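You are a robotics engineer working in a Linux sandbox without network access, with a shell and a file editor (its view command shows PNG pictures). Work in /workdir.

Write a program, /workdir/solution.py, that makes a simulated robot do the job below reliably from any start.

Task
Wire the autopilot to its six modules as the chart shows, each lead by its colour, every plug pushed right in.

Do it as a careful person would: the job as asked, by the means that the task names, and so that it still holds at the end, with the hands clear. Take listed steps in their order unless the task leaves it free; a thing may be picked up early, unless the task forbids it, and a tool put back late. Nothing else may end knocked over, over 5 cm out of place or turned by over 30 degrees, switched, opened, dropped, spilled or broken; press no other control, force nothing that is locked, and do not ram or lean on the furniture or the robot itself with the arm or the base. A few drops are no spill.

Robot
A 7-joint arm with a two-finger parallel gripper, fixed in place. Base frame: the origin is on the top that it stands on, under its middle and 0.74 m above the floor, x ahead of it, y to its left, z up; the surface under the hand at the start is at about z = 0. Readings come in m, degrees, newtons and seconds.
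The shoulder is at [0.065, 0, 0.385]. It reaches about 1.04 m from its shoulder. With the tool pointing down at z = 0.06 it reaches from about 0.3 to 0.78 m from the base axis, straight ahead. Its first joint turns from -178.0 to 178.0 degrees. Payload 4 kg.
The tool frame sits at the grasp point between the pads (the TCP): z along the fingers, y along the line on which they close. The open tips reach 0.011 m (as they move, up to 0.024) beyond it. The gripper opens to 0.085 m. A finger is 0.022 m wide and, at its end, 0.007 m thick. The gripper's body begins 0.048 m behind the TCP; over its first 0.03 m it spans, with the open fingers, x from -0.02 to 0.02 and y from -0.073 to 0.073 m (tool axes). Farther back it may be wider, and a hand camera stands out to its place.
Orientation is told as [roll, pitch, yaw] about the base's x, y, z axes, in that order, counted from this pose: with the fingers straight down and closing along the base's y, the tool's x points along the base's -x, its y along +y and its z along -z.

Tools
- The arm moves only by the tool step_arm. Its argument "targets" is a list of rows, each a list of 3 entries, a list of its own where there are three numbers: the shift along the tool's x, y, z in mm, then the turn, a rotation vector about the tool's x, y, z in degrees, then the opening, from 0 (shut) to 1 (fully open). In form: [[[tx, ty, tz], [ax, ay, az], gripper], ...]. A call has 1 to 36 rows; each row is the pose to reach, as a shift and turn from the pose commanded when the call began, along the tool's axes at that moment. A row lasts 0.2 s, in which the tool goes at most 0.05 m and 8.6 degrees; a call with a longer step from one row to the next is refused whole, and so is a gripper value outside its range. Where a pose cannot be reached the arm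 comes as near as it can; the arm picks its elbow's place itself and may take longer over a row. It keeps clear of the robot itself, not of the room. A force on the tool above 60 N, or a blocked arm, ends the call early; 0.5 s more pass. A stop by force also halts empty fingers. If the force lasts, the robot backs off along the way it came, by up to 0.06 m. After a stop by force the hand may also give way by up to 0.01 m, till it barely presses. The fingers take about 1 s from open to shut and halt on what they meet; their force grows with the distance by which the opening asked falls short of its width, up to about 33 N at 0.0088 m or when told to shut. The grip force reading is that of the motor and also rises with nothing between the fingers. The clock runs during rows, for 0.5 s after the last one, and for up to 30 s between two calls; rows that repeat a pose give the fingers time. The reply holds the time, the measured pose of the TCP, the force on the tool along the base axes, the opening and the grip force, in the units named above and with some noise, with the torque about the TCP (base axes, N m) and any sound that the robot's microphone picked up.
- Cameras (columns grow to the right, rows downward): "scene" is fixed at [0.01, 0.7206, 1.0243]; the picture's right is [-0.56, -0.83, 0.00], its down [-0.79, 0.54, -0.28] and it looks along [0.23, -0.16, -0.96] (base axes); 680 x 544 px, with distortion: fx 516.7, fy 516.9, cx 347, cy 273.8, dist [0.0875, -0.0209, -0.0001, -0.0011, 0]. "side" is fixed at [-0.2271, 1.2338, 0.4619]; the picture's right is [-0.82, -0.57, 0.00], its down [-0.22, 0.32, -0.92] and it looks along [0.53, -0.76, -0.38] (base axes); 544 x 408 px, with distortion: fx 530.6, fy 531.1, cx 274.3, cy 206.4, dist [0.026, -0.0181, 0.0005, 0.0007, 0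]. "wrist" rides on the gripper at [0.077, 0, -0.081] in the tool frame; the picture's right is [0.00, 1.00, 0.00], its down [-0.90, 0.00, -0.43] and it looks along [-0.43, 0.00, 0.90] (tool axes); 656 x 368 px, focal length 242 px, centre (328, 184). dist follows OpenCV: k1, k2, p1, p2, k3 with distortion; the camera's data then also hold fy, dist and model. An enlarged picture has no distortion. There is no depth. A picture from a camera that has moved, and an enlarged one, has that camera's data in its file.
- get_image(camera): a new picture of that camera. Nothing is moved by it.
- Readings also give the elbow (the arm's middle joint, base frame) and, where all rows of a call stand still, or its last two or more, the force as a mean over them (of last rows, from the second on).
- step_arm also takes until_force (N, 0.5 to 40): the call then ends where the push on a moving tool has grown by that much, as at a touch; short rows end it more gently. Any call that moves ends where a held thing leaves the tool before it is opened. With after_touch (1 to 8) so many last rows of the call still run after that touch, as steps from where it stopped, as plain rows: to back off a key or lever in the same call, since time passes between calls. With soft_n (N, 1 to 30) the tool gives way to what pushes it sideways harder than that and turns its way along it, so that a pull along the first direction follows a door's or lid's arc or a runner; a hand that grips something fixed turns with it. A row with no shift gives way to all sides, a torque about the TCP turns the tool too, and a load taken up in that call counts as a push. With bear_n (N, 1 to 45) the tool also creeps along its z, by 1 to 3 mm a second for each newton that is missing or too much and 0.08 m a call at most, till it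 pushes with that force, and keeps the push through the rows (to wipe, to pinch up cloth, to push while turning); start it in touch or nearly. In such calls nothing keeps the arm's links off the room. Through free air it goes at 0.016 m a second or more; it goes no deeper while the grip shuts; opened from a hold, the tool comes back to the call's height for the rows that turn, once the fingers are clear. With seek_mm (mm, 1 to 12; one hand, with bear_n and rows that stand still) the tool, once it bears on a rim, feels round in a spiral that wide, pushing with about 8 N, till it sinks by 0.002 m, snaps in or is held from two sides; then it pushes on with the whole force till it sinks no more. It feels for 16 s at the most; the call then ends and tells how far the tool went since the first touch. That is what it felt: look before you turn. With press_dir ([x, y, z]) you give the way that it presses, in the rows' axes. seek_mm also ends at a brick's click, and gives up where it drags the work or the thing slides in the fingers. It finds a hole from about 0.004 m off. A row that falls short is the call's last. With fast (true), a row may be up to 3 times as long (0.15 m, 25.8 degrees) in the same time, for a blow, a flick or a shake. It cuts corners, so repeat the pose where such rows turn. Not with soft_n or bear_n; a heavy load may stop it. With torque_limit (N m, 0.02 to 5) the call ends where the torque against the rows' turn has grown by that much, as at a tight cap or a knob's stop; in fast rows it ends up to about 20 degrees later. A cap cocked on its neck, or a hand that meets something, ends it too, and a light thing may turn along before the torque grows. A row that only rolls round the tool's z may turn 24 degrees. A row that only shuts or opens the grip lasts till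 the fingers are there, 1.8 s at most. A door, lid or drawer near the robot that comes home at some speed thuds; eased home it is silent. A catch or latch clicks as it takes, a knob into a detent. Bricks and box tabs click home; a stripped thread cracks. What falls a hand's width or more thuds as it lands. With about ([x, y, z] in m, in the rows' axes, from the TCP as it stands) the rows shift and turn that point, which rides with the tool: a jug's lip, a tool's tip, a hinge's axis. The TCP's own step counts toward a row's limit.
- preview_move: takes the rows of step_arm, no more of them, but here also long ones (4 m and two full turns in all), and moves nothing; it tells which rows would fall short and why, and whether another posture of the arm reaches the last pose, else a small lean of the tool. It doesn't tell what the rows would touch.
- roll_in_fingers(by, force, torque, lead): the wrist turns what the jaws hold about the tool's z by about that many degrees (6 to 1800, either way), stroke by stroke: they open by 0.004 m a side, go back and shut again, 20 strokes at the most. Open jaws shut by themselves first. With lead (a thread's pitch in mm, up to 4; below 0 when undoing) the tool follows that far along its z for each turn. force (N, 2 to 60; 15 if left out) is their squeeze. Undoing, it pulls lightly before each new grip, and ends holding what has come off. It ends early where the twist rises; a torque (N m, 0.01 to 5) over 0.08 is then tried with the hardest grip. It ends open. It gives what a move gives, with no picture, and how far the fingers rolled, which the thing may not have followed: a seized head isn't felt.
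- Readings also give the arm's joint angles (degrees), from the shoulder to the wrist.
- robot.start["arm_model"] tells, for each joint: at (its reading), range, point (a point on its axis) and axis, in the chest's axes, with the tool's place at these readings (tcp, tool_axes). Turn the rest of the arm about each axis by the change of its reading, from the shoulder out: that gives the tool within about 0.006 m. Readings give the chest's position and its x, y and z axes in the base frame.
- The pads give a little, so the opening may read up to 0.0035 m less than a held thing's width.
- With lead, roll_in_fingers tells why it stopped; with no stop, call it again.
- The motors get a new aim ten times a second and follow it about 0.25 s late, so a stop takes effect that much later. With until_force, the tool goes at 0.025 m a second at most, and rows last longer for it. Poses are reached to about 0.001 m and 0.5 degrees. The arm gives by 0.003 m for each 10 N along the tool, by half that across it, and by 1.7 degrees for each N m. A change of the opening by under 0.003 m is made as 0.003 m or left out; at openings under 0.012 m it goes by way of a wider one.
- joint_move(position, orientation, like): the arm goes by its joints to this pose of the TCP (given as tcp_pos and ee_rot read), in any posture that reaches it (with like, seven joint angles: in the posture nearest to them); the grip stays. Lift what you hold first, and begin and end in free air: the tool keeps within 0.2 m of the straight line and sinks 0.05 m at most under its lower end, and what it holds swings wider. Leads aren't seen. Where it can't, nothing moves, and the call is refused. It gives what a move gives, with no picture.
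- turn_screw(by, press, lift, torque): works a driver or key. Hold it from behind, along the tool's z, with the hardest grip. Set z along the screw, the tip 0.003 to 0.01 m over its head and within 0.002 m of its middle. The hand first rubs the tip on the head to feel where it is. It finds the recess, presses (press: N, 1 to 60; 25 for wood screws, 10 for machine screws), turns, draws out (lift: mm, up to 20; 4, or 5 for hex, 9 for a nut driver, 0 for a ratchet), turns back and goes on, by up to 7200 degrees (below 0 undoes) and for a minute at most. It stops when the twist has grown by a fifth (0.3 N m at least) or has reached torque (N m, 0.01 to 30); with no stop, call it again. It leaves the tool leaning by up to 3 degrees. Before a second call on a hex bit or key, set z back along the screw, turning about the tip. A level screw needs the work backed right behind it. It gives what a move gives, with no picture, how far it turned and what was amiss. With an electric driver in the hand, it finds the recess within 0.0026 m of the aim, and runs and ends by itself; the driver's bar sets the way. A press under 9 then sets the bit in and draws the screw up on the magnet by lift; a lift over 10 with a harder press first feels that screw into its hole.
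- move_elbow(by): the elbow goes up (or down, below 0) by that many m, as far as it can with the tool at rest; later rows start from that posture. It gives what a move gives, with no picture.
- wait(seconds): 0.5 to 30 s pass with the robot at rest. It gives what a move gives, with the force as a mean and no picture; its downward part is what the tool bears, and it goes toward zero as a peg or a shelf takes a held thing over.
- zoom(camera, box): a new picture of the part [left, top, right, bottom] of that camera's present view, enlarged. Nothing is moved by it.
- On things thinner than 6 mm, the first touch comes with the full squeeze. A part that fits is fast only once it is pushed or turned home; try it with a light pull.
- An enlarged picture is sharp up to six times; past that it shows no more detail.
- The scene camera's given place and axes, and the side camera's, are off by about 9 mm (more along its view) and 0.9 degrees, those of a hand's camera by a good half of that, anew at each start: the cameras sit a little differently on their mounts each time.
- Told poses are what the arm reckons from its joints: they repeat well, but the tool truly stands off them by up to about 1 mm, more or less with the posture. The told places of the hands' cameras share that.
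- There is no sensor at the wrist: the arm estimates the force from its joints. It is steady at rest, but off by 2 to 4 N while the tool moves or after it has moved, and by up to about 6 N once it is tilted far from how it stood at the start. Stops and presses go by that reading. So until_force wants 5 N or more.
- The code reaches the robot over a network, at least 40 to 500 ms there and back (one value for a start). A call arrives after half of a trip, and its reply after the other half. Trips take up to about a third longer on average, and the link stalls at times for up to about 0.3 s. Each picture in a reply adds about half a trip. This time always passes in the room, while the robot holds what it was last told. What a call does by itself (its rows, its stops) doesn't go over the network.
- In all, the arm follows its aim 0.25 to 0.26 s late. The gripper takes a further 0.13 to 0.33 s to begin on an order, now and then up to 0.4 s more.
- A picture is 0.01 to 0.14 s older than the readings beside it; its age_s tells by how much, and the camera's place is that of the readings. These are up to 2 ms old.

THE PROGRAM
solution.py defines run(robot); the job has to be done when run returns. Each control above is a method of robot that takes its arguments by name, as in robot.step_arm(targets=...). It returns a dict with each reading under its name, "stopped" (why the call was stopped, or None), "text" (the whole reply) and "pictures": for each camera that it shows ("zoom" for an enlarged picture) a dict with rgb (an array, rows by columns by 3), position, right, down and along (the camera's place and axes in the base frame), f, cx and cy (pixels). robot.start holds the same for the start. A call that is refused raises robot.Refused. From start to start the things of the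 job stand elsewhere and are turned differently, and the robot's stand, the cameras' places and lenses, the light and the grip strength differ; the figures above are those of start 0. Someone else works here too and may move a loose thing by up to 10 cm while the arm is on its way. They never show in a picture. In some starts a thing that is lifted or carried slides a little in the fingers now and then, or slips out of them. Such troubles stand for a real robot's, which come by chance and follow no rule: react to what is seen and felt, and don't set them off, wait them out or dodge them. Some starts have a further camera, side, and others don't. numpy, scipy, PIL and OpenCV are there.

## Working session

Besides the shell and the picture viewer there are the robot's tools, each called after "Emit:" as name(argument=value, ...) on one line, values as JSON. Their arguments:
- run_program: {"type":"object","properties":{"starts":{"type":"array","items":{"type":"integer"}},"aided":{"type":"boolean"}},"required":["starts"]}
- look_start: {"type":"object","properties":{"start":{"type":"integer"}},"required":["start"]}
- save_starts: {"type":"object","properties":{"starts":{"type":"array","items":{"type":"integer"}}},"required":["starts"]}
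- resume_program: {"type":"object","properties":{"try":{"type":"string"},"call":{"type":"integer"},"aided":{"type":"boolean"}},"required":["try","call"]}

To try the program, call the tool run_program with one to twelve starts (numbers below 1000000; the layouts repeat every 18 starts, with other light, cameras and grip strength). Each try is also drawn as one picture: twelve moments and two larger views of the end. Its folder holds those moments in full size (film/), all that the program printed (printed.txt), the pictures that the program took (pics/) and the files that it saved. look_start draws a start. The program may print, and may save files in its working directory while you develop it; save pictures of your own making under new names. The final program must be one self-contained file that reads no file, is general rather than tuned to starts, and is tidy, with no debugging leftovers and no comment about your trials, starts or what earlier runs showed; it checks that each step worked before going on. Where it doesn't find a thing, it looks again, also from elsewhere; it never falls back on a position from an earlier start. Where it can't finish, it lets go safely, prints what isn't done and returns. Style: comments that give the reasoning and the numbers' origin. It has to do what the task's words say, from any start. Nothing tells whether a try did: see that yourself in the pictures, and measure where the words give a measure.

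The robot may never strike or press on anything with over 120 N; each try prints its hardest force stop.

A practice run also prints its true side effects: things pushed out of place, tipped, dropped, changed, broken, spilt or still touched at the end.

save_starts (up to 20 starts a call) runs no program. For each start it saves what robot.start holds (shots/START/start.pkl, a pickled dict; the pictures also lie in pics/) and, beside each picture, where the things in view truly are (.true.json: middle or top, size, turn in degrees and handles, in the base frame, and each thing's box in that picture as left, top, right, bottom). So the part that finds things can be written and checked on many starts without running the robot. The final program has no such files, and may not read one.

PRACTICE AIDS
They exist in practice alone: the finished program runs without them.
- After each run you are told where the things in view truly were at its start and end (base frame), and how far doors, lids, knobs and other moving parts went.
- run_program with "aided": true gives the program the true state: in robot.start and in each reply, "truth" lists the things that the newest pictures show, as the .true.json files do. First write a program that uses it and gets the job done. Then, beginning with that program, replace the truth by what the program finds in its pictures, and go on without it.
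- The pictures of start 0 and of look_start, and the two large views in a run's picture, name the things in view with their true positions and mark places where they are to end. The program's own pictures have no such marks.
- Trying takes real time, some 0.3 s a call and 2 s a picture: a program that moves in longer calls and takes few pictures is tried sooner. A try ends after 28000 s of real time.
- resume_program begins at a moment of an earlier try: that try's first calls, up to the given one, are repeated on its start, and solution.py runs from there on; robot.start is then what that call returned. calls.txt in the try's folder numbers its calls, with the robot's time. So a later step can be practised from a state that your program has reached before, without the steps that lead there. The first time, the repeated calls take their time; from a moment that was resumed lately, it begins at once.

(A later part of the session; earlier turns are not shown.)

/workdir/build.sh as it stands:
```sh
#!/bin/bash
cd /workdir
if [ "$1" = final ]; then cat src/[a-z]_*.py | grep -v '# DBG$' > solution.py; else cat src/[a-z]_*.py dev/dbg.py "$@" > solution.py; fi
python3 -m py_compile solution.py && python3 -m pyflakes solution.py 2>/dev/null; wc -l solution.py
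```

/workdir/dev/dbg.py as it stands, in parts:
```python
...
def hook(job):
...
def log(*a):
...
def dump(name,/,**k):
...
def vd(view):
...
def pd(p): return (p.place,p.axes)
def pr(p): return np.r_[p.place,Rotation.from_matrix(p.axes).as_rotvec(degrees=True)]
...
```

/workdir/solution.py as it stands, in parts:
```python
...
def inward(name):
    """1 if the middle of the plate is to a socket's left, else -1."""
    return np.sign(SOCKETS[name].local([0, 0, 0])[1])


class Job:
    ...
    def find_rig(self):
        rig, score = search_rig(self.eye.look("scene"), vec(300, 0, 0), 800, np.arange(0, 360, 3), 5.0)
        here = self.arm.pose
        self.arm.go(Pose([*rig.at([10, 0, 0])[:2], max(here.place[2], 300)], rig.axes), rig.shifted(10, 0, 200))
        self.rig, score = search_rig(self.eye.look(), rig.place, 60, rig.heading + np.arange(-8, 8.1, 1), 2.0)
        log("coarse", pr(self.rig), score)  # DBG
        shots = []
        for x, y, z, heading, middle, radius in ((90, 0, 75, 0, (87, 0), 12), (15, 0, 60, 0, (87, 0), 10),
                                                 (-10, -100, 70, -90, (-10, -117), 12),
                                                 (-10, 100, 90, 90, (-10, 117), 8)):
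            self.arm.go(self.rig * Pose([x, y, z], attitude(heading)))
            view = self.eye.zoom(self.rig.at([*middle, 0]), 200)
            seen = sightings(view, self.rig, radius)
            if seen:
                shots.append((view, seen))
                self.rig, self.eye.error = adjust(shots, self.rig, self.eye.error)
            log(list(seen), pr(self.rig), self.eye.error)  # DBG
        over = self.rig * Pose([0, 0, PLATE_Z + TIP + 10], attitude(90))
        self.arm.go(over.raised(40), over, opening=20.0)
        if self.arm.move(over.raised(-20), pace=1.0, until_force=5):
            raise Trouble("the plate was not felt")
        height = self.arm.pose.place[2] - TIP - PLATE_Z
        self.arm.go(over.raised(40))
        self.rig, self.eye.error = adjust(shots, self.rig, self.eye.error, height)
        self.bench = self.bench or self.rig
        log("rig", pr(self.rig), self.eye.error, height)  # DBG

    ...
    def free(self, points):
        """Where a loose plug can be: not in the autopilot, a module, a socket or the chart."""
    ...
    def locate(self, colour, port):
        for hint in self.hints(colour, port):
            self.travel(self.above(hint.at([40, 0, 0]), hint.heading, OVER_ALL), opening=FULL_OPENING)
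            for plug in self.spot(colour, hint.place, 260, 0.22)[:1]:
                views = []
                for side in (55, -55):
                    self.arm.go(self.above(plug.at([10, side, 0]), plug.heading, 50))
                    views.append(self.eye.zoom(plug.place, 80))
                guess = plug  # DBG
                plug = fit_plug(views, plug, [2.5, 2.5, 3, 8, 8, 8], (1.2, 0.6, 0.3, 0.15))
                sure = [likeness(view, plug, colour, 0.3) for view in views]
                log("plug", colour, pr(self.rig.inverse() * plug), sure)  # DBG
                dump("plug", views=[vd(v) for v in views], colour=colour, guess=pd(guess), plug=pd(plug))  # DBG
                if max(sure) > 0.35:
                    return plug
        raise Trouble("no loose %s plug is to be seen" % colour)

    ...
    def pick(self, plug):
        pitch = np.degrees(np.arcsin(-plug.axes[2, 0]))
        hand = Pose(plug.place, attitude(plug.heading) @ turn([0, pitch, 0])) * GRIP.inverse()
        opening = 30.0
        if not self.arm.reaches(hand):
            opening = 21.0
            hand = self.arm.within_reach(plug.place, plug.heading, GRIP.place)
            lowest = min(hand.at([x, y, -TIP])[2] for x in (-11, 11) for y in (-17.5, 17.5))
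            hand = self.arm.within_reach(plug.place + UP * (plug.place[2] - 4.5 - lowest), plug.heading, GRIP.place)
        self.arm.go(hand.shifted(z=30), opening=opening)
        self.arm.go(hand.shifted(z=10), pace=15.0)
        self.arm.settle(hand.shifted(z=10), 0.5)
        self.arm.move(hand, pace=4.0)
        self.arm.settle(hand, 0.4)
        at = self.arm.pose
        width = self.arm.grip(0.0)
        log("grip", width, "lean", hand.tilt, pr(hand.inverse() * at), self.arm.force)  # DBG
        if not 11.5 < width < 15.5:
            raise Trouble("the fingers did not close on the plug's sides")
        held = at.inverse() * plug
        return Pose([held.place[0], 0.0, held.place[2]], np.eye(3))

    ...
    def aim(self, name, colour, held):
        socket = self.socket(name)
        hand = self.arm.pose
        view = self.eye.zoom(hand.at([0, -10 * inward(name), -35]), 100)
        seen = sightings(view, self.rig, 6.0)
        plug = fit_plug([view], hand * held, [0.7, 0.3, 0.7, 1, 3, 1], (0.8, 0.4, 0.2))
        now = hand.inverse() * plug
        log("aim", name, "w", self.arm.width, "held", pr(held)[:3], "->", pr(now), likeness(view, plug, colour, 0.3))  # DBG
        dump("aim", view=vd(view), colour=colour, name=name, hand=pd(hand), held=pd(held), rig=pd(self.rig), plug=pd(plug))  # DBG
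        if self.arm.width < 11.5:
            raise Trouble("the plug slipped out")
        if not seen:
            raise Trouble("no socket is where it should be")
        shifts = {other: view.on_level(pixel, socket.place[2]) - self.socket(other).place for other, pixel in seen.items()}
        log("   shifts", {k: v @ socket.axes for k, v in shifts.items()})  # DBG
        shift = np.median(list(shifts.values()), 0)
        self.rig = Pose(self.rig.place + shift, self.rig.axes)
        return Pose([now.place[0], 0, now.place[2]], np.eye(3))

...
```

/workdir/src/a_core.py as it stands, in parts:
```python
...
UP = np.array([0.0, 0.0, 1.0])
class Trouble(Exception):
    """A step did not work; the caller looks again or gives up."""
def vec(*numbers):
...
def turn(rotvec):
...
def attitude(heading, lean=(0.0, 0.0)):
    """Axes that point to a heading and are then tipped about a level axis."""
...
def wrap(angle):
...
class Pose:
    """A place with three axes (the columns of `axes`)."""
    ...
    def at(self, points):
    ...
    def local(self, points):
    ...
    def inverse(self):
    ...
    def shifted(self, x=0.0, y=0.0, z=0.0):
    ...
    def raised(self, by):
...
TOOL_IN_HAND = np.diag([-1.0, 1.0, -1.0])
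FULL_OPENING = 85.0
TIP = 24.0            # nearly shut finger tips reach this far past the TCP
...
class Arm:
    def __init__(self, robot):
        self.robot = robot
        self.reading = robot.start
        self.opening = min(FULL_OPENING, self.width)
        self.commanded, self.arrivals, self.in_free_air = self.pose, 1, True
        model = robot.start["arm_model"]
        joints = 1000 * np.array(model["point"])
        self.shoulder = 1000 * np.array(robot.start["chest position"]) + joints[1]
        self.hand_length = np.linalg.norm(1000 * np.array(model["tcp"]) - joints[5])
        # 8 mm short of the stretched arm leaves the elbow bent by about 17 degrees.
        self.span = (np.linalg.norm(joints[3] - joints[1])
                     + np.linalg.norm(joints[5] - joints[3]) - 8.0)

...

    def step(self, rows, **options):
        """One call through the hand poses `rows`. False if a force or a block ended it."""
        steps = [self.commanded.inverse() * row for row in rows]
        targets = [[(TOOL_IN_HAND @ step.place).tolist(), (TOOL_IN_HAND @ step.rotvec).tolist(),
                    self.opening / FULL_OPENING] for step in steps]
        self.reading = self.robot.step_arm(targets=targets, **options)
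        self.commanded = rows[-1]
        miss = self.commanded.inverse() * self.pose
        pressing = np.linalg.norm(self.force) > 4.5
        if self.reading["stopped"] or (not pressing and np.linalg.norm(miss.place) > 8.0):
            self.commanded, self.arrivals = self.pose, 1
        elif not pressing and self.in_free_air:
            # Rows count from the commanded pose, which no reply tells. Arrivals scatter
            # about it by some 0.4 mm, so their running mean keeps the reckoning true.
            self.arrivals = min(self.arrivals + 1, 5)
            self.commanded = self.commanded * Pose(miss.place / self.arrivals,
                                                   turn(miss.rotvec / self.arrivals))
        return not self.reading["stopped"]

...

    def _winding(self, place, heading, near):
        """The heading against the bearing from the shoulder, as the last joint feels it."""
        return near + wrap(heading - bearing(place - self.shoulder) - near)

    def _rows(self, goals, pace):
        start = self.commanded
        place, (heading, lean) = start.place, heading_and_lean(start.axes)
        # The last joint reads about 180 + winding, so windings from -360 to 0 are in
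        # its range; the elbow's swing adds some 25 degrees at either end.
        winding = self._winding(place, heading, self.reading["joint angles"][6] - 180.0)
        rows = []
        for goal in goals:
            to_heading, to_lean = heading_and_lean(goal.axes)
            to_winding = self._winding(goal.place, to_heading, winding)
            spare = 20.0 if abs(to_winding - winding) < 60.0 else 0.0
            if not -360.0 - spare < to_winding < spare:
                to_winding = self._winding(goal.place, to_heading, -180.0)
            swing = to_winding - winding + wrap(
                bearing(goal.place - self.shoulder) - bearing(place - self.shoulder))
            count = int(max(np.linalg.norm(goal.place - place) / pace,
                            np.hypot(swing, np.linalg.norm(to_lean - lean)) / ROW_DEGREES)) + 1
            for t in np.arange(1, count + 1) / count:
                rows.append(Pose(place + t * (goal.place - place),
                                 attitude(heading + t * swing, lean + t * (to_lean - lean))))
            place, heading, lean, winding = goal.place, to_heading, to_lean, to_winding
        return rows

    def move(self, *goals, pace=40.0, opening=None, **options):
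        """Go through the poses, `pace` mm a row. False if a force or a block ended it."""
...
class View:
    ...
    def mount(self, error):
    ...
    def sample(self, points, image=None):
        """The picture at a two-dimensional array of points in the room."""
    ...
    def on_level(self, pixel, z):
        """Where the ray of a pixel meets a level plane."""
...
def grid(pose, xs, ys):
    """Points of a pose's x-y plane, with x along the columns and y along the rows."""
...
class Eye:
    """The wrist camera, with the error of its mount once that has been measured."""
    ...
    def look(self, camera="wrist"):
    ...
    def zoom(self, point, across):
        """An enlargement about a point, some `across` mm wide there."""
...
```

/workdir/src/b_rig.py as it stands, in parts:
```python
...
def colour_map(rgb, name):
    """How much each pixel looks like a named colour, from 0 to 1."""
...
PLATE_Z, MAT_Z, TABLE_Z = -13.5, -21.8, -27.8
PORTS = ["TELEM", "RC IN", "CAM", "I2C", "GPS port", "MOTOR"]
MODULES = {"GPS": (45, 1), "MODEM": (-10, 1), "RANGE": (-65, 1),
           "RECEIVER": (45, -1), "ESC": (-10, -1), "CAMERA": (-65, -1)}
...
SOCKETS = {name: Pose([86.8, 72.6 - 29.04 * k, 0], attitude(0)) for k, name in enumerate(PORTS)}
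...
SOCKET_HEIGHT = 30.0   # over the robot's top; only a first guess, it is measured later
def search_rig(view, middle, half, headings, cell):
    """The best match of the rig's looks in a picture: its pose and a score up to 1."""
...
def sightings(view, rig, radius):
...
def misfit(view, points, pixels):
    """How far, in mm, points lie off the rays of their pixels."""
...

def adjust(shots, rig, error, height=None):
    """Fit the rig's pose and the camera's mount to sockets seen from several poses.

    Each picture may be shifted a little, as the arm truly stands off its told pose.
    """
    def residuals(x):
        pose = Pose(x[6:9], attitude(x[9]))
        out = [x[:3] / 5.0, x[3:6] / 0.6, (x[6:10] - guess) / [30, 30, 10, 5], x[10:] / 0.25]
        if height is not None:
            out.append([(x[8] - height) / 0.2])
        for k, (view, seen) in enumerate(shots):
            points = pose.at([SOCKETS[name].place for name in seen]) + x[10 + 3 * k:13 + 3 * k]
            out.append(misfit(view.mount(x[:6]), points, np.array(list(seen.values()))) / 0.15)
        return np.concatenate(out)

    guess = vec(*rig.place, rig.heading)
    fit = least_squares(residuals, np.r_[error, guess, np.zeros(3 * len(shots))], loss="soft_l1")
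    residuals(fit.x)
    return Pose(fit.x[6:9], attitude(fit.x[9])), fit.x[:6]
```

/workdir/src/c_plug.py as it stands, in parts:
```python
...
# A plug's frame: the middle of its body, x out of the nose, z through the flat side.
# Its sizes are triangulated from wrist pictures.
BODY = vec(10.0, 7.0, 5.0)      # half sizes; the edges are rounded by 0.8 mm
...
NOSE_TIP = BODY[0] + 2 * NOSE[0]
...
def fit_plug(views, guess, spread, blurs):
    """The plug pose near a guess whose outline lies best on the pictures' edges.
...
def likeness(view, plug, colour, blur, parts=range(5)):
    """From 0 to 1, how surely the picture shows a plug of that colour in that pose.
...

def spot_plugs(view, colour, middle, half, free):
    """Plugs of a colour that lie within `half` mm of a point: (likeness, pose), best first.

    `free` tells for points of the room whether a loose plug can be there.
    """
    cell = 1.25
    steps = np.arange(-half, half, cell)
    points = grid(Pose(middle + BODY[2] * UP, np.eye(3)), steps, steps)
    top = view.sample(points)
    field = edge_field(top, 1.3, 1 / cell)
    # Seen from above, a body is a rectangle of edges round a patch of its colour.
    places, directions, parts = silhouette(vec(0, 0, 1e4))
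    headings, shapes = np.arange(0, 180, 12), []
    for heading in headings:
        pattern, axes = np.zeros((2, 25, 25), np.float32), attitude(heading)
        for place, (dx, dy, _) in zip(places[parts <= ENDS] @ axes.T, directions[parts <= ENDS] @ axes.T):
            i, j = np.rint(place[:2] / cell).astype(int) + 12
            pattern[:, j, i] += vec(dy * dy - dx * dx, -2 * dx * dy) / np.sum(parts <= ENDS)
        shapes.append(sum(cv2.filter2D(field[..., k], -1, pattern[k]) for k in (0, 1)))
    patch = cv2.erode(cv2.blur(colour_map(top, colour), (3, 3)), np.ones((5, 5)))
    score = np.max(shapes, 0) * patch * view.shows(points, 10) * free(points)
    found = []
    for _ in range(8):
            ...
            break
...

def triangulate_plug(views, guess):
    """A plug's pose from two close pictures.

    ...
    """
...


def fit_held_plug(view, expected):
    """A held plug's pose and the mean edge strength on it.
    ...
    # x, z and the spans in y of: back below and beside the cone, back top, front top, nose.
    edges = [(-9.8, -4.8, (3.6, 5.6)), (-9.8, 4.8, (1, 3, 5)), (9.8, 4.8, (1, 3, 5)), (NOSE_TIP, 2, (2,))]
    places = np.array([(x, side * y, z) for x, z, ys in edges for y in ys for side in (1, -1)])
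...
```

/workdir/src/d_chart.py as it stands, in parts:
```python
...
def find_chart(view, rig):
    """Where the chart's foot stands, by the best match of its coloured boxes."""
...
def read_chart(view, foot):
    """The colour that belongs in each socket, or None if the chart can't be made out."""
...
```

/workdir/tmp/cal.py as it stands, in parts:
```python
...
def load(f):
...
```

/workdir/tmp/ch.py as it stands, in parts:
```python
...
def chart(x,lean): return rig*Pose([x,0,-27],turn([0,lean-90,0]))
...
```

View /workdir/tmp/m.png

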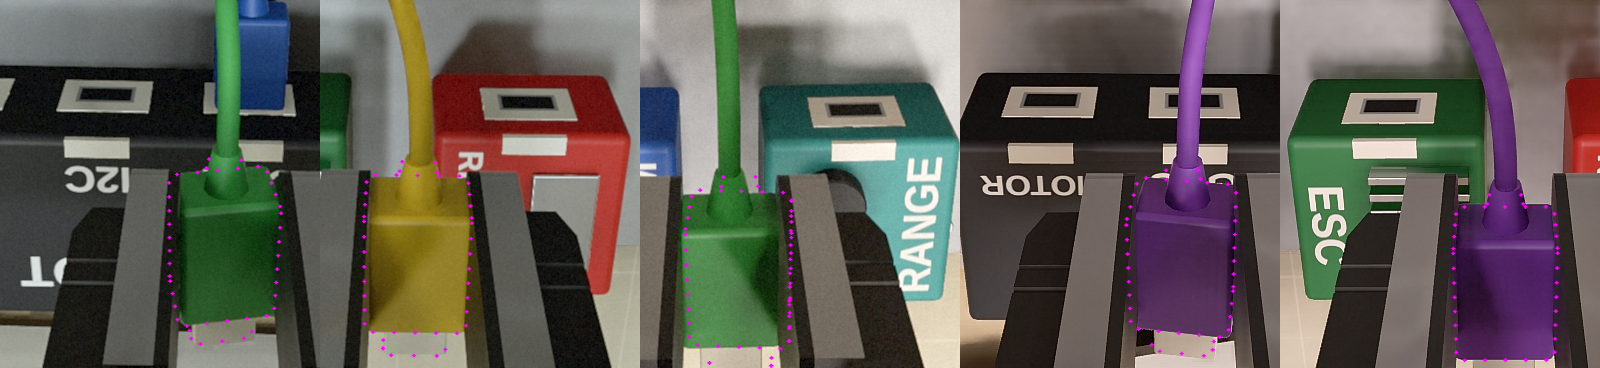

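```bash
cd /workdir; python3 - <<'E'
import re
p='src/a_core.py'; s=open(p).read()
s=s.replace("self.commanded, self.arrivals, self.in_free_air = self.pose, 1, True","self.commanded, self.arrivals = self.pose, 1")
a=s.index("    def step(self, rows"); b=s.index("    def _winding")
s=s[:a]+'''    def heard(self, sound):
        return sound in str(self.reading.get("heard"))

    def step(self, rows, **options):
        """One call through the hand poses `rows`. False if it was ended early."""
        start = self.commanded
        steps = [start.inverse() * row for row in rows]
        targets = [[(TOOL_IN_HAND @ step.place).tolist(), (TOOL_IN_HAND @ step.rotvec).tolist(),
                    self.opening / FULL_OPENING] for step in steps]
        try:
            self.reading = self.robot.step_arm(targets=targets, **options)
        except self.robot.Refused as refusal:
            raise Trouble("a move was refused: %s" % refusal)
        # Rows count from the commanded pose, which no reply gives, so it is reckoned here.
        stopped, miss = self.reading["stopped"], rows[-1].inverse() * self.pose
        pressing = np.linalg.norm(self.force) > 4.5
        if stopped and "row's line" in stopped and len(rows) > 1:
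            k = min(range(1, len(rows)), key=lambda i: np.linalg.norm(rows[i].place - self.pose.place))
            line = rows[k].place - rows[k - 1].place
            share = (self.pose.place - rows[k].place) @ line / max(line @ line, 1e-9)
            self.commanded = Pose(rows[k].place + share * line, rows[k].axes)
        elif stopped or (not pressing and np.linalg.norm(miss.place) > 8.0):
            self.commanded, self.arrivals = self.pose, 1
        elif pressing:
            self.commanded = rows[-1]
        else:
            # Free arrivals scatter about it by some 0.4 mm: their running mean keeps it true.
            self.arrivals = min(self.arrivals + 1, 5)
            self.commanded = rows[-1] * Pose(miss.place / self.arrivals, turn(miss.rotvec / self.arrivals))
        return not stopped

    def grip(self, opening):
        self.opening = opening
        self.step([self.commanded])
        return self.width

    def reaches(self, pose):
        wrist = pose.at([0, 0, self.hand_length]) - self.shoulder
        return np.linalg.norm(wrist) <= self.span

    def within_reach(self, pose, about=(0.0, 0.0, 0.0)):
        """A hand pose, leant towards the shoulder about one of its points as far as need be."""
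        pivot = pose.at(about)
        out = pivot - self.shoulder
        hinge = vec(out[1], -out[0], 0.0) / np.hypot(out[0], out[1])
        for lean in np.arange(0.0, 50.0, 0.5):
            leaning = Pose(pivot, turn(lean * hinge) @ pose.axes).shifted(*-np.array(about))
            if self.reaches(leaning):
                break
        return leaning

'''+s[b:]
open(p,'w').write(s)

p='src/b_rig.py'; s=open(p).read()
a=s.index("def adjust(")
s=s[:a]+'''def adjust(shots, rig, error, height=None):
    """Fit the rig's pose and the camera's mount to sockets seen from several poses.

    Each picture may be shifted a little, as the arm truly stands off its told pose.
    """
    def residuals(x):
        pose = Pose(x[6:9], attitude(x[9]))
        # Each term is divided by its expected error; the mount's is from the robot's data.
        out = [x[:3] / 5.0, x[3:6] / 0.6, (x[6:10] - guess) / [30, 30, 10, 5], x[10:] / 0.3]
        if height is not None:
            out.append([(x[8] - height) / 0.2])
        for k, (view, seen) in enumerate(shots):
            points = pose.at([SOCKETS[name].place for name in seen]) + x[10 + 3 * k:13 + 3 * k]
            out.append(misfit(view.mount(x[:6]), points, np.array(list(seen.values()))) / 0.15)
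        return np.concatenate(out)

    guess = vec(*rig.place, rig.heading)
    fit = least_squares(residuals, np.r_[error, guess, np.zeros(3 * len(shots))], loss="soft_l1")
    return Pose(fit.x[6:9], attitude(fit.x[9])), fit.x[:6]


def readjust(shots, rig):
    """Fit only the rig's place on the table to sockets seen with a known mount."""
    def moved(x):
        return Pose(rig.place + vec(x[0], x[1], 0.0), attitude(rig.heading + x[2]))

    def residuals(x):
        return np.concatenate([x / [10, 10, 1]] + [
            misfit(view, moved(x).at([SOCKETS[name].place for name in seen]),
                   np.array(list(seen.values()))) / 0.3 for view, seen in shots])

    return moved(least_squares(residuals, np.zeros(3), loss="soft_l1").x)
'''
open(p,'w').write(s)

p='src/c_plug.py'; s=open(p).read()
s=s.replace('''def spot_plugs(view, colour, middle, half, free):
    """Plugs of a colour that lie within `half` mm of a point: (likeness, pose), best first.

    `free` tells for points of the room whether a loose plug can be there.
    """
    cell = 1.25
    steps = np.arange(-half, half, cell)
    points = grid(Pose(middle + BODY[2] * UP, np.eye(3)), steps, steps)
    top = view.sample(points)
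''','''def spot_plugs(view, colour, points, free):
    """Plugs of a colour that lie flat: (likeness, pose), best first.

    `points` is a square grid at the height of their tops; `free` tells where one can be.
    """
    cell = points[0, 1, 0] - points[0, 0, 0]
    top = view.sample(points)
''').replace("* free(points)","* free")
a=s.index("def triangulate_plug"); b=s.index("def fit_held_plug")
s=s[:a]+'''def triangulate_plug(views, guess, colour):
    """A plug's pose from close pictures, or None if they don't show it.

    Each is fitted by itself, so that a slight error in a camera's pose can't smear the
    outline; the lines of sight then give the place.
    """
    fits = [(view, fit_plug([view], guess, [3, 3, 2, 8, 8, 8], (1.2, 0.6, 0.3, 0.15))) for view in views]
    log("   likeness", [likeness(view, fit, colour, 0.3) for view, fit in fits])  # DBG
    fits = [(view, fit) for view, fit in fits if likeness(view, fit, colour, 0.3) > 0.3]
    if not fits:
        return None
    weights = []
    for view, fit in fits:
        ray = fit.place - view.camera.place
        # Along its ray a picture tells only by the plug's size, some thirty times less well.
        weights.append(np.eye(3) - 0.999 * np.outer(ray, ray) / (ray @ ray))
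    place = np.linalg.solve(sum(weights), sum(w @ fit.place for w, (_, fit) in zip(weights, fits)))
    return Pose(place, Rotation.from_matrix([fit.axes for _, fit in fits]).mean().as_matrix())


'''+s[b:]
s=s.replace("(-9.8, 4.8, (1, 3, 5)), (9.8","(-9.4, 4.9, (1, 3, 5)), (9.8")
open(p,'w').write(s)
E
cat > src/e_job.py <<'E'


# ------------------------------------------------------------------ getting about

# Heights are those of the TCP over the sockets.
OVER_ALL = 110.0        # the tips clear the whole rig
HANGING = 300.0         # a whole lead, 250 mm long, does
ANTENNA = vec(-2.0, 150.0, 48.0)
OPEN = 22.0             # 4 mm of play on either side of a plug, and 3 mm to the next one


class Bench:
    """What is known of the work place, and the ways through it."""

    def __init__(self, robot):
        self.robot = robot
        self.arm = Arm(robot)
        self.eye = Eye(robot, self.arm)
        self.level = SOCKET_HEIGHT
        self.calibrated = False
        self.rig = None
        self.chart = None

    def socket(self, name):
        return self.rig * SOCKETS[name]

    def above(self, place, heading, height):
        """A hand pose over a place, clear of the robot, the antenna and the chart."""
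        out = (place - self.arm.shoulder)[:2]
        place = vec(*self.arm.shoulder[:2] + out * max(1.0, 280.0 / np.linalg.norm(out)), 0.0)
        if self.rig is not None and np.hypot(*(self.rig.local(place) - ANTENNA)[:2]) < 70.0:
            height = max(height, ANTENNA[2] + TIP + 10.0)
        if self.chart is not None:
            x, y, _ = self.chart.local(place)
            if x < 300.0 and abs(y) < CHART_HALF_WIDTH + 100.0:
                # The 45 mm leave room for the camera, if that is turned to the sheet.
                height = max(height, min((x + 45.0) / np.tan(np.radians(CHART_LEAN)), CHART_TOP + 45.0))
        return self.arm.within_reach(Pose(place + (self.level + height) * UP, attitude(heading)))

    def travel(self, goal, opening=OPEN):
        """Up, across and down."""
        here = self.arm.pose
        heights = [max(pose.place[2] - self.level, OVER_ALL) for pose in (here, goal)]
        path = [self.above(here.place, here.heading, heights[0])]
        if np.linalg.norm(goal.place - here.place) > 400.0:
            # Half way the straight line might pass too near the robot.
            path.append(self.above((here.place + goal.place) / 2, goal.heading, max(heights)))
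        path.append(self.above(goal.place, goal.heading, heights[1]))
        self.arm.go(*path, goal, opening=opening)

    def over_rig(self, x, y, height, heading=0.0):
        return self.above(self.rig.at([x, y, 0]), self.rig.heading + heading, height)

    def rig_guesses(self):
        """Where the rig may be: where it was, where a fixed camera shows it, or all round."""
        if self.rig is not None:
            yield self.rig
        everyway = np.arange(0, 360, 3)
        for camera in ("scene", "side"):
            if camera in self.robot.start["pictures"]:
                yield search_rig(self.eye.look(camera), vec(300, 0, 0), 800, everyway, 5.0)[0]
        for about in (0, 40, 80, -40, -80):
            place = self.arm.shoulder + attitude(about) @ vec(480, 0, 0)
            self.travel(self.above(place, about, 350.0))
            yield search_rig(self.eye.look(), place, 400, everyway, 5.0)[0]

    def find_rig(self):
        for guess in self.rig_guesses():
            if guess is None:
                continue
            here = self.arm.pose
            self.travel(self.above(guess.place, guess.heading, max(here.place[2] - self.level, 230.0)))
            rig, score = search_rig(self.eye.look(), guess.place, 150, guess.heading + np.arange(-30, 31), 3.0)
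            log("coarse", pr(rig), score)  # DBG
            # With its shadows and labels the rig scores about 0.65.
            if score > 0.45:
                self.rig = Pose([*rig.place[:2], self.level], rig.axes)
                if self.survey():
                    return
        raise Trouble("the rig is nowhere to be seen")

    def survey(self):
        """Measure the rig by its sockets and, the first time, the camera's mount with it.

        Near and far pictures part the mount's turn from its shift, wide apart ones give
        its roll, and a quarter turn of the hand parts it from the rig's own place.
        """
        side = 1 if self.arm.reading["joint angles"][6] < 0 else -1
        shots = []
        for x, y, height, heading, middle in ((90, 75, 75, 0, (87, 40)), (90, -75, 75, 0, (87, -40)),
                                              (30, 0, 220, 0, (87, 0)), (15, 0, 60, 0, (87, 0)),
                                              (-10, 95 * side, 85, 90 * side, (-10, 117 * side))):
            self.arm.go(self.over_rig(x, y, height, heading), opening=45.0)
            view = self.eye.zoom(self.rig.at([*middle, 0]), 200)
            # The ports are 29 mm apart, so a search of 13 mm can't take one for the next.
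            seen = sightings(view, self.rig, 13.0)
            if seen:
                shots.append((view, seen))
                if self.calibrated:
                    self.rig = readjust(shots, self.rig)
                else:
                    self.rig, self.eye.error = adjust(shots, self.rig, self.eye.error)
            log(list(seen), pr(self.rig), self.eye.error)  # DBG
        if self.calibrated:
            return bool(shots)
        if len(shots) < 4 or shots[-1][0] is not view:
            return False
        self.level = self.feel_plate() - PLATE_Z
        self.rig, self.eye.error = adjust(shots, self.rig, self.eye.error, self.level)
        log("rig", pr(self.rig), self.eye.error, self.level)  # DBG
        self.calibrated = True
        return True

    def feel_plate(self):
        """The plate's height by touch, which pictures give only to a millimetre or two."""
        over = Pose(self.rig.at([0, 0, PLATE_Z + TIP + 8]), attitude(self.arm.pose.heading))
        self.arm.go(over.raised(70), over, opening=20.0)
        if self.arm.move(over.raised(-18), pace=1.0, until_force=5):
            raise Trouble("the plate was not felt")
        height = self.arm.pose.place[2] - TIP
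        self.arm.go(over.raised(40))
        return height

    def read_wiring(self):
        for x, y, height in ((170, 0, 320), (140, 60, 350), (140, -60, 350), (90, 0, 400)):
            self.travel(self.over_rig(x, y, height), opening=FULL_OPENING)
            view = self.eye.look()
            foot = find_chart(view, self.rig)
            wiring = read_chart(view, foot)
            log("chart", pr(self.rig.inverse() * foot), wiring and list(wiring.values()))  # DBG
            dump("chart", view=vd(view), rig=pd(self.rig))  # DBG
            if wiring:
                self.chart = foot
                return wiring
        raise Trouble("the chart can't be read")


# ------------------------------------------------------------------ the job

# The plug in the hand's frame. The tips stay 1.3 mm above its underside, and the
# fingers' front edge 4 mm behind the body's, clear of the socket.
GRIP = Pose([5.0, 0.0, -20.3], np.eye(3))
GIVE = 0.65             # mm by which the hand yields to each newton across the tool


def inward(name):
    """1 if the middle of the plate is to a socket's left, else -1."""
    return np.sign(SOCKETS[name].local([0, 0, 0])[1])


class Job(Bench):
    def __init__(self, robot):
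        super().__init__(robot)
        self.wiring = {}      # socket -> the colour that belongs in it
        self.seated = set()   # sockets whose plug has clicked home
        self.lying = {}       # colour -> where a loose plug of it was left

    def home(self, name):
        """The pose of a plug that is right in."""
        return self.socket(name).shifted(-BODY[0])

    # ---- finding a plug

    def spot(self, view, colour, place, half):
        """Plugs in a picture, on the mat or the plate and outside what stands there."""
        steps = np.arange(-half, half, 1.25)
        points = grid(Pose(place, np.eye(3)), steps, steps)
        x, y, _ = np.moveaxis(self.rig.local(points), -1, 0)
        on_plate = (abs(x - 20) < 115) & (abs(y) < 165)
        points[..., 2] = self.level + np.where(on_plate, PLATE_Z, MAT_Z) + 2 * BODY[2]
        taken = (abs(x - 110) < 28) & (abs(y) < 96) | (abs(x + 10) < 80) & (abs(abs(y) - 139) < 26)
        x, y, _ = np.moveaxis(self.chart.local(points), -1, 0)
        taken |= (x > -10) & (abs(y) < CHART_HALF_WIDTH + 10)
        for name in self.seated:
            taken |= np.linalg.norm((points - self.home(name).place)[..., :2], axis=-1) < 13
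        found = spot_plugs(view, colour, points, ~taken)
        log("spot", colour, half, [(round(s, 2), pr(self.rig.inverse() * p).round()) for s, p in found if s > 0.1])  # DBG
        dump("spot", view=vd(view), colour=colour, place=place, half=half, rig=pd(self.rig), chart=pd(self.chart), seated=set(self.seated))  # DBG
        return found

    def spot_near(self, colour, place, across):
        place = vec(*place[:2], self.level + MAT_Z + BODY[2])
        # In an enlargement a real plug scores 0.3 to 0.7 and anything else under 0.2.
        return [plug for score, plug in self.spot(self.eye.zoom(place, across), colour, place, across / 2)
                if score > 0.25]

    def awkwardness(self, plug):
        """Leaning the hand is worst, then crowding the robot or the chart, then turning."""
        out = np.linalg.norm((plug.place - self.arm.shoulder)[:2])
        x, y, _ = self.chart.local(plug.place)
        by_chart = max(0.0, x + 45.0) if abs(y) < CHART_HALF_WIDTH + 100.0 else 0.0
        return (max(0.0, out - 700.0) + 3 * max(0.0, 330.0 - out) + 5 * by_chart
                + 0.03 * abs(wrap(plug.heading - self.rig.heading)))

    def hints(self, colour, count):
        """Poses at which loose plugs of a colour are seen; there are `count` of them."""
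        if colour in self.lying:
            left = self.lying.pop(colour)
            self.travel(self.above(left.at([40, 0, 0]), left.heading, OVER_ALL))
            yield from self.spot_near(colour, left.place, 260)[:1]
        for x, y, heading in ((10, 0, 0), (-60, 0, 0), (0, 220, 0), (0, -220, 0), (-100, 0, 180)):
            self.travel(self.over_rig(x, y, 250.0, heading))
            plugs = []
            for score, plug in self.spot(self.eye.look(), colour, self.rig.at([x, y, 0]), 480):
                if len(plugs) < count and score > 0.1:
                    plugs += [near for near in self.spot_near(colour, plug.place, 150)
                              if all(np.linalg.norm(near.place - other.place) > 10 for other in plugs)]
            yield from sorted(plugs, key=self.awkwardness)

    def measure(self, colour, guess):
        """A plug's exact pose from two close pictures, or None."""
        poses = [self.above(guess.at([10, side, 0]), guess.heading, 55.0) for side in (55, -55)]
        poses.sort(key=lambda pose: np.linalg.norm(pose.place - self.arm.pose.place))
        views = []
        for pose, go in zip(poses, (self.travel, self.arm.go)):
            go(pose)
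            views.append(self.eye.zoom(guess.place, 80))
        plug = triangulate_plug(views, guess, colour)
        dump("plug", views=[vd(v) for v in views], colour=colour, guess=pd(guess), plug=pd(plug or guess))  # DBG
        if plug is None:
            return None
        log("plug", colour, pr(self.rig.inverse() * plug))  # DBG
        # The pictures give its height to about 1 mm; what it rests on gives it better.
        lowest = plug.place[2] - abs(plug.axes[2]) @ (BODY - 0.8) - 0.8
        ray = plug.place - np.mean([view.camera.place for view in views], 0)
        for ground in (self.level + MAT_Z, self.level + PLATE_Z):
            if abs(ground - lowest) < 2.2:
                return Pose(plug.place + ray * (ground - lowest) / ray[2], plug.axes)
        return plug

    def locate(self, colour, count):
        for hint in self.hints(colour, count):
            plug = self.measure(colour, hint)
            if plug is not None:
                return plug
        raise Trouble("no loose %s plug is to be seen" % colour)

    # ---- handling a plug

    def pick(self, plug):
        """Grip a plug by its sides and return its pose in the hand."""
        arm = self.arm
        hand = arm.within_reach(plug * GRIP.inverse(), GRIP.place)
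        # A leaning hand meets the ground with one finger first. That one may press in by
        # 1.5 mm (5 N): it rises again in closing, and the other stays low on the plug.
        ground = plug.place[2] - abs(plug.axes[2]) @ BODY
        lowest = min(hand.at([x, y * (OPEN / 2 + 7), -TIP])[2] for x in (-11, 11) for y in (-1, 1))
        hand = hand.shifted(z=max(0.0, ground - 1.5 - lowest))
        arm.go(hand.shifted(z=50), hand.shifted(z=22), opening=OPEN, pace=25.0)
        if not arm.move(hand.shifted(z=3), pace=4.0, until_force=8):
            raise Trouble("there is no room for the fingers beside the plug")
        arm.move(hand, pace=3.0)
        held = arm.pose.inverse() * plug
        width = arm.grip(0.0)
        log("grip", width, "lean", hand.tilt, pr(held), arm.force)  # DBG
        # Held askew by a leaning hand, the 14 mm body reads up to 2 mm wider.
        if not 12.0 < width < 16.5:
            raise Trouble("the fingers did not close on the plug's sides")
        return Pose(held.place * [1, 0, 1], turn(held.rotvec * [1, 1, 0]))

    def bring_lead(self, name):
        """Carry a whole lead so that its far end comes to lie on the free mat behind the plate."""
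        here, socket = self.arm.pose, self.socket(name)
        # To the socket's inner side neither fingers nor cable hide it from the camera.
        end = socket.shifted(-12, 24 * inward(name), 80)
        if np.linalg.norm(here.place - end.place) < 130 and abs(wrap(here.heading - end.heading)) < 60:
            self.arm.go(self.above(here.place, here.heading, 50.0), end, pace=20.0)
            return
        # Moving back over the lead while rising peels it off without dragging it.
        self.arm.go(*(self.above(here.at([-back, 0, 0]), here.heading, height)
                      for back, height in ((5, 40), (30, 110), (90, 200), (130, HANGING))), pace=30.0)
        # The far plug is set down and then drawn forward, which topples it flat. The slant
        # keeps it on the mat, which is too short for the lead straight behind a port.
        line = Pose(end.place, attitude(end.heading - 20 * inward(name)))
        path = [self.above(line.at([-back, 0, 0]), line.heading, height)
                for back, height in ((170, HANGING), (170, 225), (120, 185), (60, 135), (18, 95))]
        self.arm.go(path[0], pace=30.0)
        self.arm.go(*path[1:], end, pace=14.0)

    def bring_end(self, name, other, held):
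        """Carry the free end of a lead so that the slack ends up behind the plug."""
        here, socket, anchor = self.arm.pose, self.socket(name), self.socket(other).at([-20, 0, 0])
        # Of the 212 mm of cable, the more is to spare, the longer the straight run-up.
        spare = 200.0 - np.linalg.norm(socket.at([-20, 0, 0]) - anchor)
        run_up = socket.at([-NOSE_TIP - 25.0 - 0.6 * spare, 0, 0])
        self.arm.go(self.above(here.place + 0.03 * (anchor - here.place), here.heading, 25.0),
                    self.above(here.place + 0.08 * (anchor - here.place), here.heading, 45.0),
                    self.above(here.place + 0.4 * (run_up - here.place), socket.heading, 45.0),
                    self.above(run_up, socket.heading, 45.0),
                    # From here the camera sees the socket just beyond the nose.
                    socket.shifted(-NOSE_TIP - 34.0 - held.place[0], 0, 22.0 - held.place[2]), pace=18.0)

    def check_grip(self, colour, held):
        """Look how the plug sits in the fingers now."""
        hand = self.arm.pose
        view = self.eye.zoom(hand.at(held.at([3, 0, 0])), 70)
        plug, support = fit_held_plug(view, hand * held)
        now = hand.inverse() * plug
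        tint = colour_map(view.sample(grid(plug.shifted(z=BODY[2]), np.arange(-7, 8), np.arange(-4, 5))), colour).mean()
        log("held", "w", self.arm.width, pr(held), "->", pr(now), support, float(tint))  # DBG
        dump("held", view=vd(view), colour=colour, hand=pd(hand), held=pd(held), plug=pd(plug))  # DBG
        if self.arm.width < 12.0:
            raise Trouble("the plug has slipped out")
        roll, pitch, _ = now.rotvec
        # Farther back, or pitched more, the fingers would meet the socket before the plug is home.
        if not 1.5 < now.place[0] < 11.0 or abs(pitch) > 10.0:
            raise Trouble("the plug has slid in the fingers")
        # Smaller angles than these are within the picture's error.
        return Pose(now.place, turn([roll * (abs(roll) > 5.0), pitch * (abs(pitch) > 4.5), 0.0]))

    def check_socket(self, name):
        """Look where the socket is now: the plate is loose, and creeps under the pushes."""
        socket = self.socket(name)
        view = self.eye.zoom(socket.place, 110)
        seen = sightings(view, self.rig, 7.0)
        dump("aim", view=vd(view), name=name, rig=pd(self.rig))  # DBG
        if not seen:
            raise Trouble("no socket is where it should be")
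        shifts = {other: view.on_level(pixel, self.level) - self.socket(other).place for other, pixel in seen.items()}
        log("   shifts", name, {k: (v @ socket.axes)[:2] for k, v in shifts.items()})  # DBG
        self.rig = Pose(self.rig.place + shifts.get(name, np.median(list(shifts.values()), 0)), self.rig.axes)

    def press(self, name, start, force):
        """Push straight towards a socket up to a force, and tell whether the plug clicked."""
        arm, way = self.arm, self.socket(name).axes[:, 0]
        arm.move(Pose(start.place + (13.0 + GIVE * force) * way, start.axes), pace=1.5, until_force=force)
        return self.ease(way)

    def feel_in(self, name):
        """Search round for the hole while pressing, and tell whether the plug clicked."""
        arm, way = self.arm, self.socket(name).axes[:, 0]
        arm.step([arm.commanded] * 3, bear_n=16, seek_mm=5,
                 press_dir=(TOOL_IN_HAND @ (way @ arm.commanded.axes)).tolist())
        return self.ease(way)

    def ease(self, way):
        arm = self.arm
        clicked, push = arm.heard("snap"), -arm.force @ way
        if push > 5.0:
            arm.step([Pose(arm.commanded.place - GIVE * (push - 3.0) * way, arm.commanded.axes)])
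        return clicked

    def insert(self, name, held):
        arm, socket = self.arm, self.socket(name)

        def hand(depth, pitch=0.0):
            nose = socket * Pose([depth, 0, 0], turn([0, pitch, 0]))
            return arm.within_reach(nose.shifted(-NOSE_TIP) * held.inverse(), held.place)

        def depth():
            log("   depth", socket.local((arm.pose * held).at([NOSE_TIP, 0, 0])), arm.force @ socket.axes, arm.width)  # DBG
            return socket.local((arm.pose * held).at([NOSE_TIP, 0, 0]))[0]

        height = min(arm.pose.place[2] - hand(0).place[2], 40.0)
        arm.go(hand(-9).raised(height * 0.7), hand(-5).raised(5), pace=12.0)
        # The push tips the hand nose down by about a degree, so it starts that much up.
        for feel, pitch in ((False, -1.0), (True, -1.0), (True, -4.0), (True, 2.0)):
            arm.go(hand(-3, pitch), pace=4.0)
            # The latch takes about 11 N, and the plate slides from about 25 N.
            clicked = self.feel_in(name) if feel else self.press(name, arm.commanded, 16.0)
            log("push", name, feel, pitch, clicked)  # DBG
            # Starting afresh from where the socket has led the hand takes off the side load.
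            if clicked & (depth() > -99) or depth() > 1.5 and self.press(name, arm.pose, 20.0):
                return
            if arm.width < 12.0:
                raise Trouble("the plug has slipped out")
            arm.move(Pose(arm.pose.place - (depth() + 4.0) * socket.axes[:, 0], arm.pose.axes), pace=4.0)
        arm.go(hand(-9), pace=4.0)
        raise Trouble("the plug does not click into " + name)

    def let_go(self):
        self.arm.grip(OPEN)
        here = self.arm.pose
        self.arm.move(here.shifted(z=12), here.shifted(z=45), pace=15.0)

    def put_down(self, colour):
        """After a mishap: lower whatever is still held till it touches, and let go."""
        arm = self.arm
        if arm.opening < OPEN:
            if arm.width > 2.0:
                here = arm.pose
                low = self.above(here.place, here.heading, min(here.place[2] - self.level, 60.0))
                arm.move(low, pace=20.0)
                arm.move(low.raised(self.level + TABLE_Z + TIP - low.place[2]), pace=4.0, until_force=5)
            self.lying[colour] = arm.pose * GRIP
        self.let_go()

    def connect(self, name, other):
        """Put a plug into one socket; `other` is the one for the lead's other end."""
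        colour, alone = self.wiring[name], other not in self.seated
        plug = self.locate(colour, 2 if alone else 1)
        held = self.pick(plug)
        if alone:
            self.bring_lead(name)
        else:
            self.bring_end(name, other, held)
        held = self.check_grip(colour, held)
        self.check_socket(name)
        self.insert(name, held)
        self.seated.add(name)
        self.let_go()
        if alone:
            side = inward(name)
            self.lying[colour] = self.socket(name) * Pose([-220, 88 * side, 0], attitude(180 - 33 * side))

    def leads(self):
        """Pairs of port and module. Those far apart come first: their cables lie flat and
        out of the way, while near pairs leave a wide loop on the plate."""
        pairs = [(port, module) for port in PORTS for module in MODULES
                 if self.wiring[port] == self.wiring[module]]
        return sorted(pairs, key=lambda pair: -np.linalg.norm(SOCKETS[pair[0]].place - SOCKETS[pair[1]].place))

    def wire(self, name, other):
        for _ in range(4):
            if name in self.seated:
                break
            try:
                self.connect(name, other)
            except Trouble as trouble:
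                print("%s: %s" % (name, trouble))
                log("TROUBLE", name, trouble)  # DBG
                self.put_down(self.wiring[name])
                dump("trouble", view=vd(self.eye.look()), name=name, rig=pd(self.rig))  # DBG
                if "socket is" in str(trouble):
                    self.find_rig()
        return name in self.seated

    def inspect(self):
        self.travel(self.over_rig(10, 0, 200.0))
        for middle in ((77, 0), (-10, 107), (-10, -107)):
            view = self.eye.zoom(self.rig.at([*middle, 0]), 230)
            dump("inspect", view=vd(view), rig=pd(self.rig), wiring=self.wiring)  # DBG


def run(robot):
    job = Job(robot)
    hook(job)  # DBG
    try:
        job.find_rig()
        job.wiring = job.read_wiring()
        for port, module in job.leads():
            if job.wire(port, module):
                job.wire(module, port)
        job.inspect()
    except Trouble as trouble:
        print("Giving up:", trouble)
    print("missing", [name for name in SOCKETS if name not in job.seated])
E
./build.sh
```

```text
1167 solution.py
```

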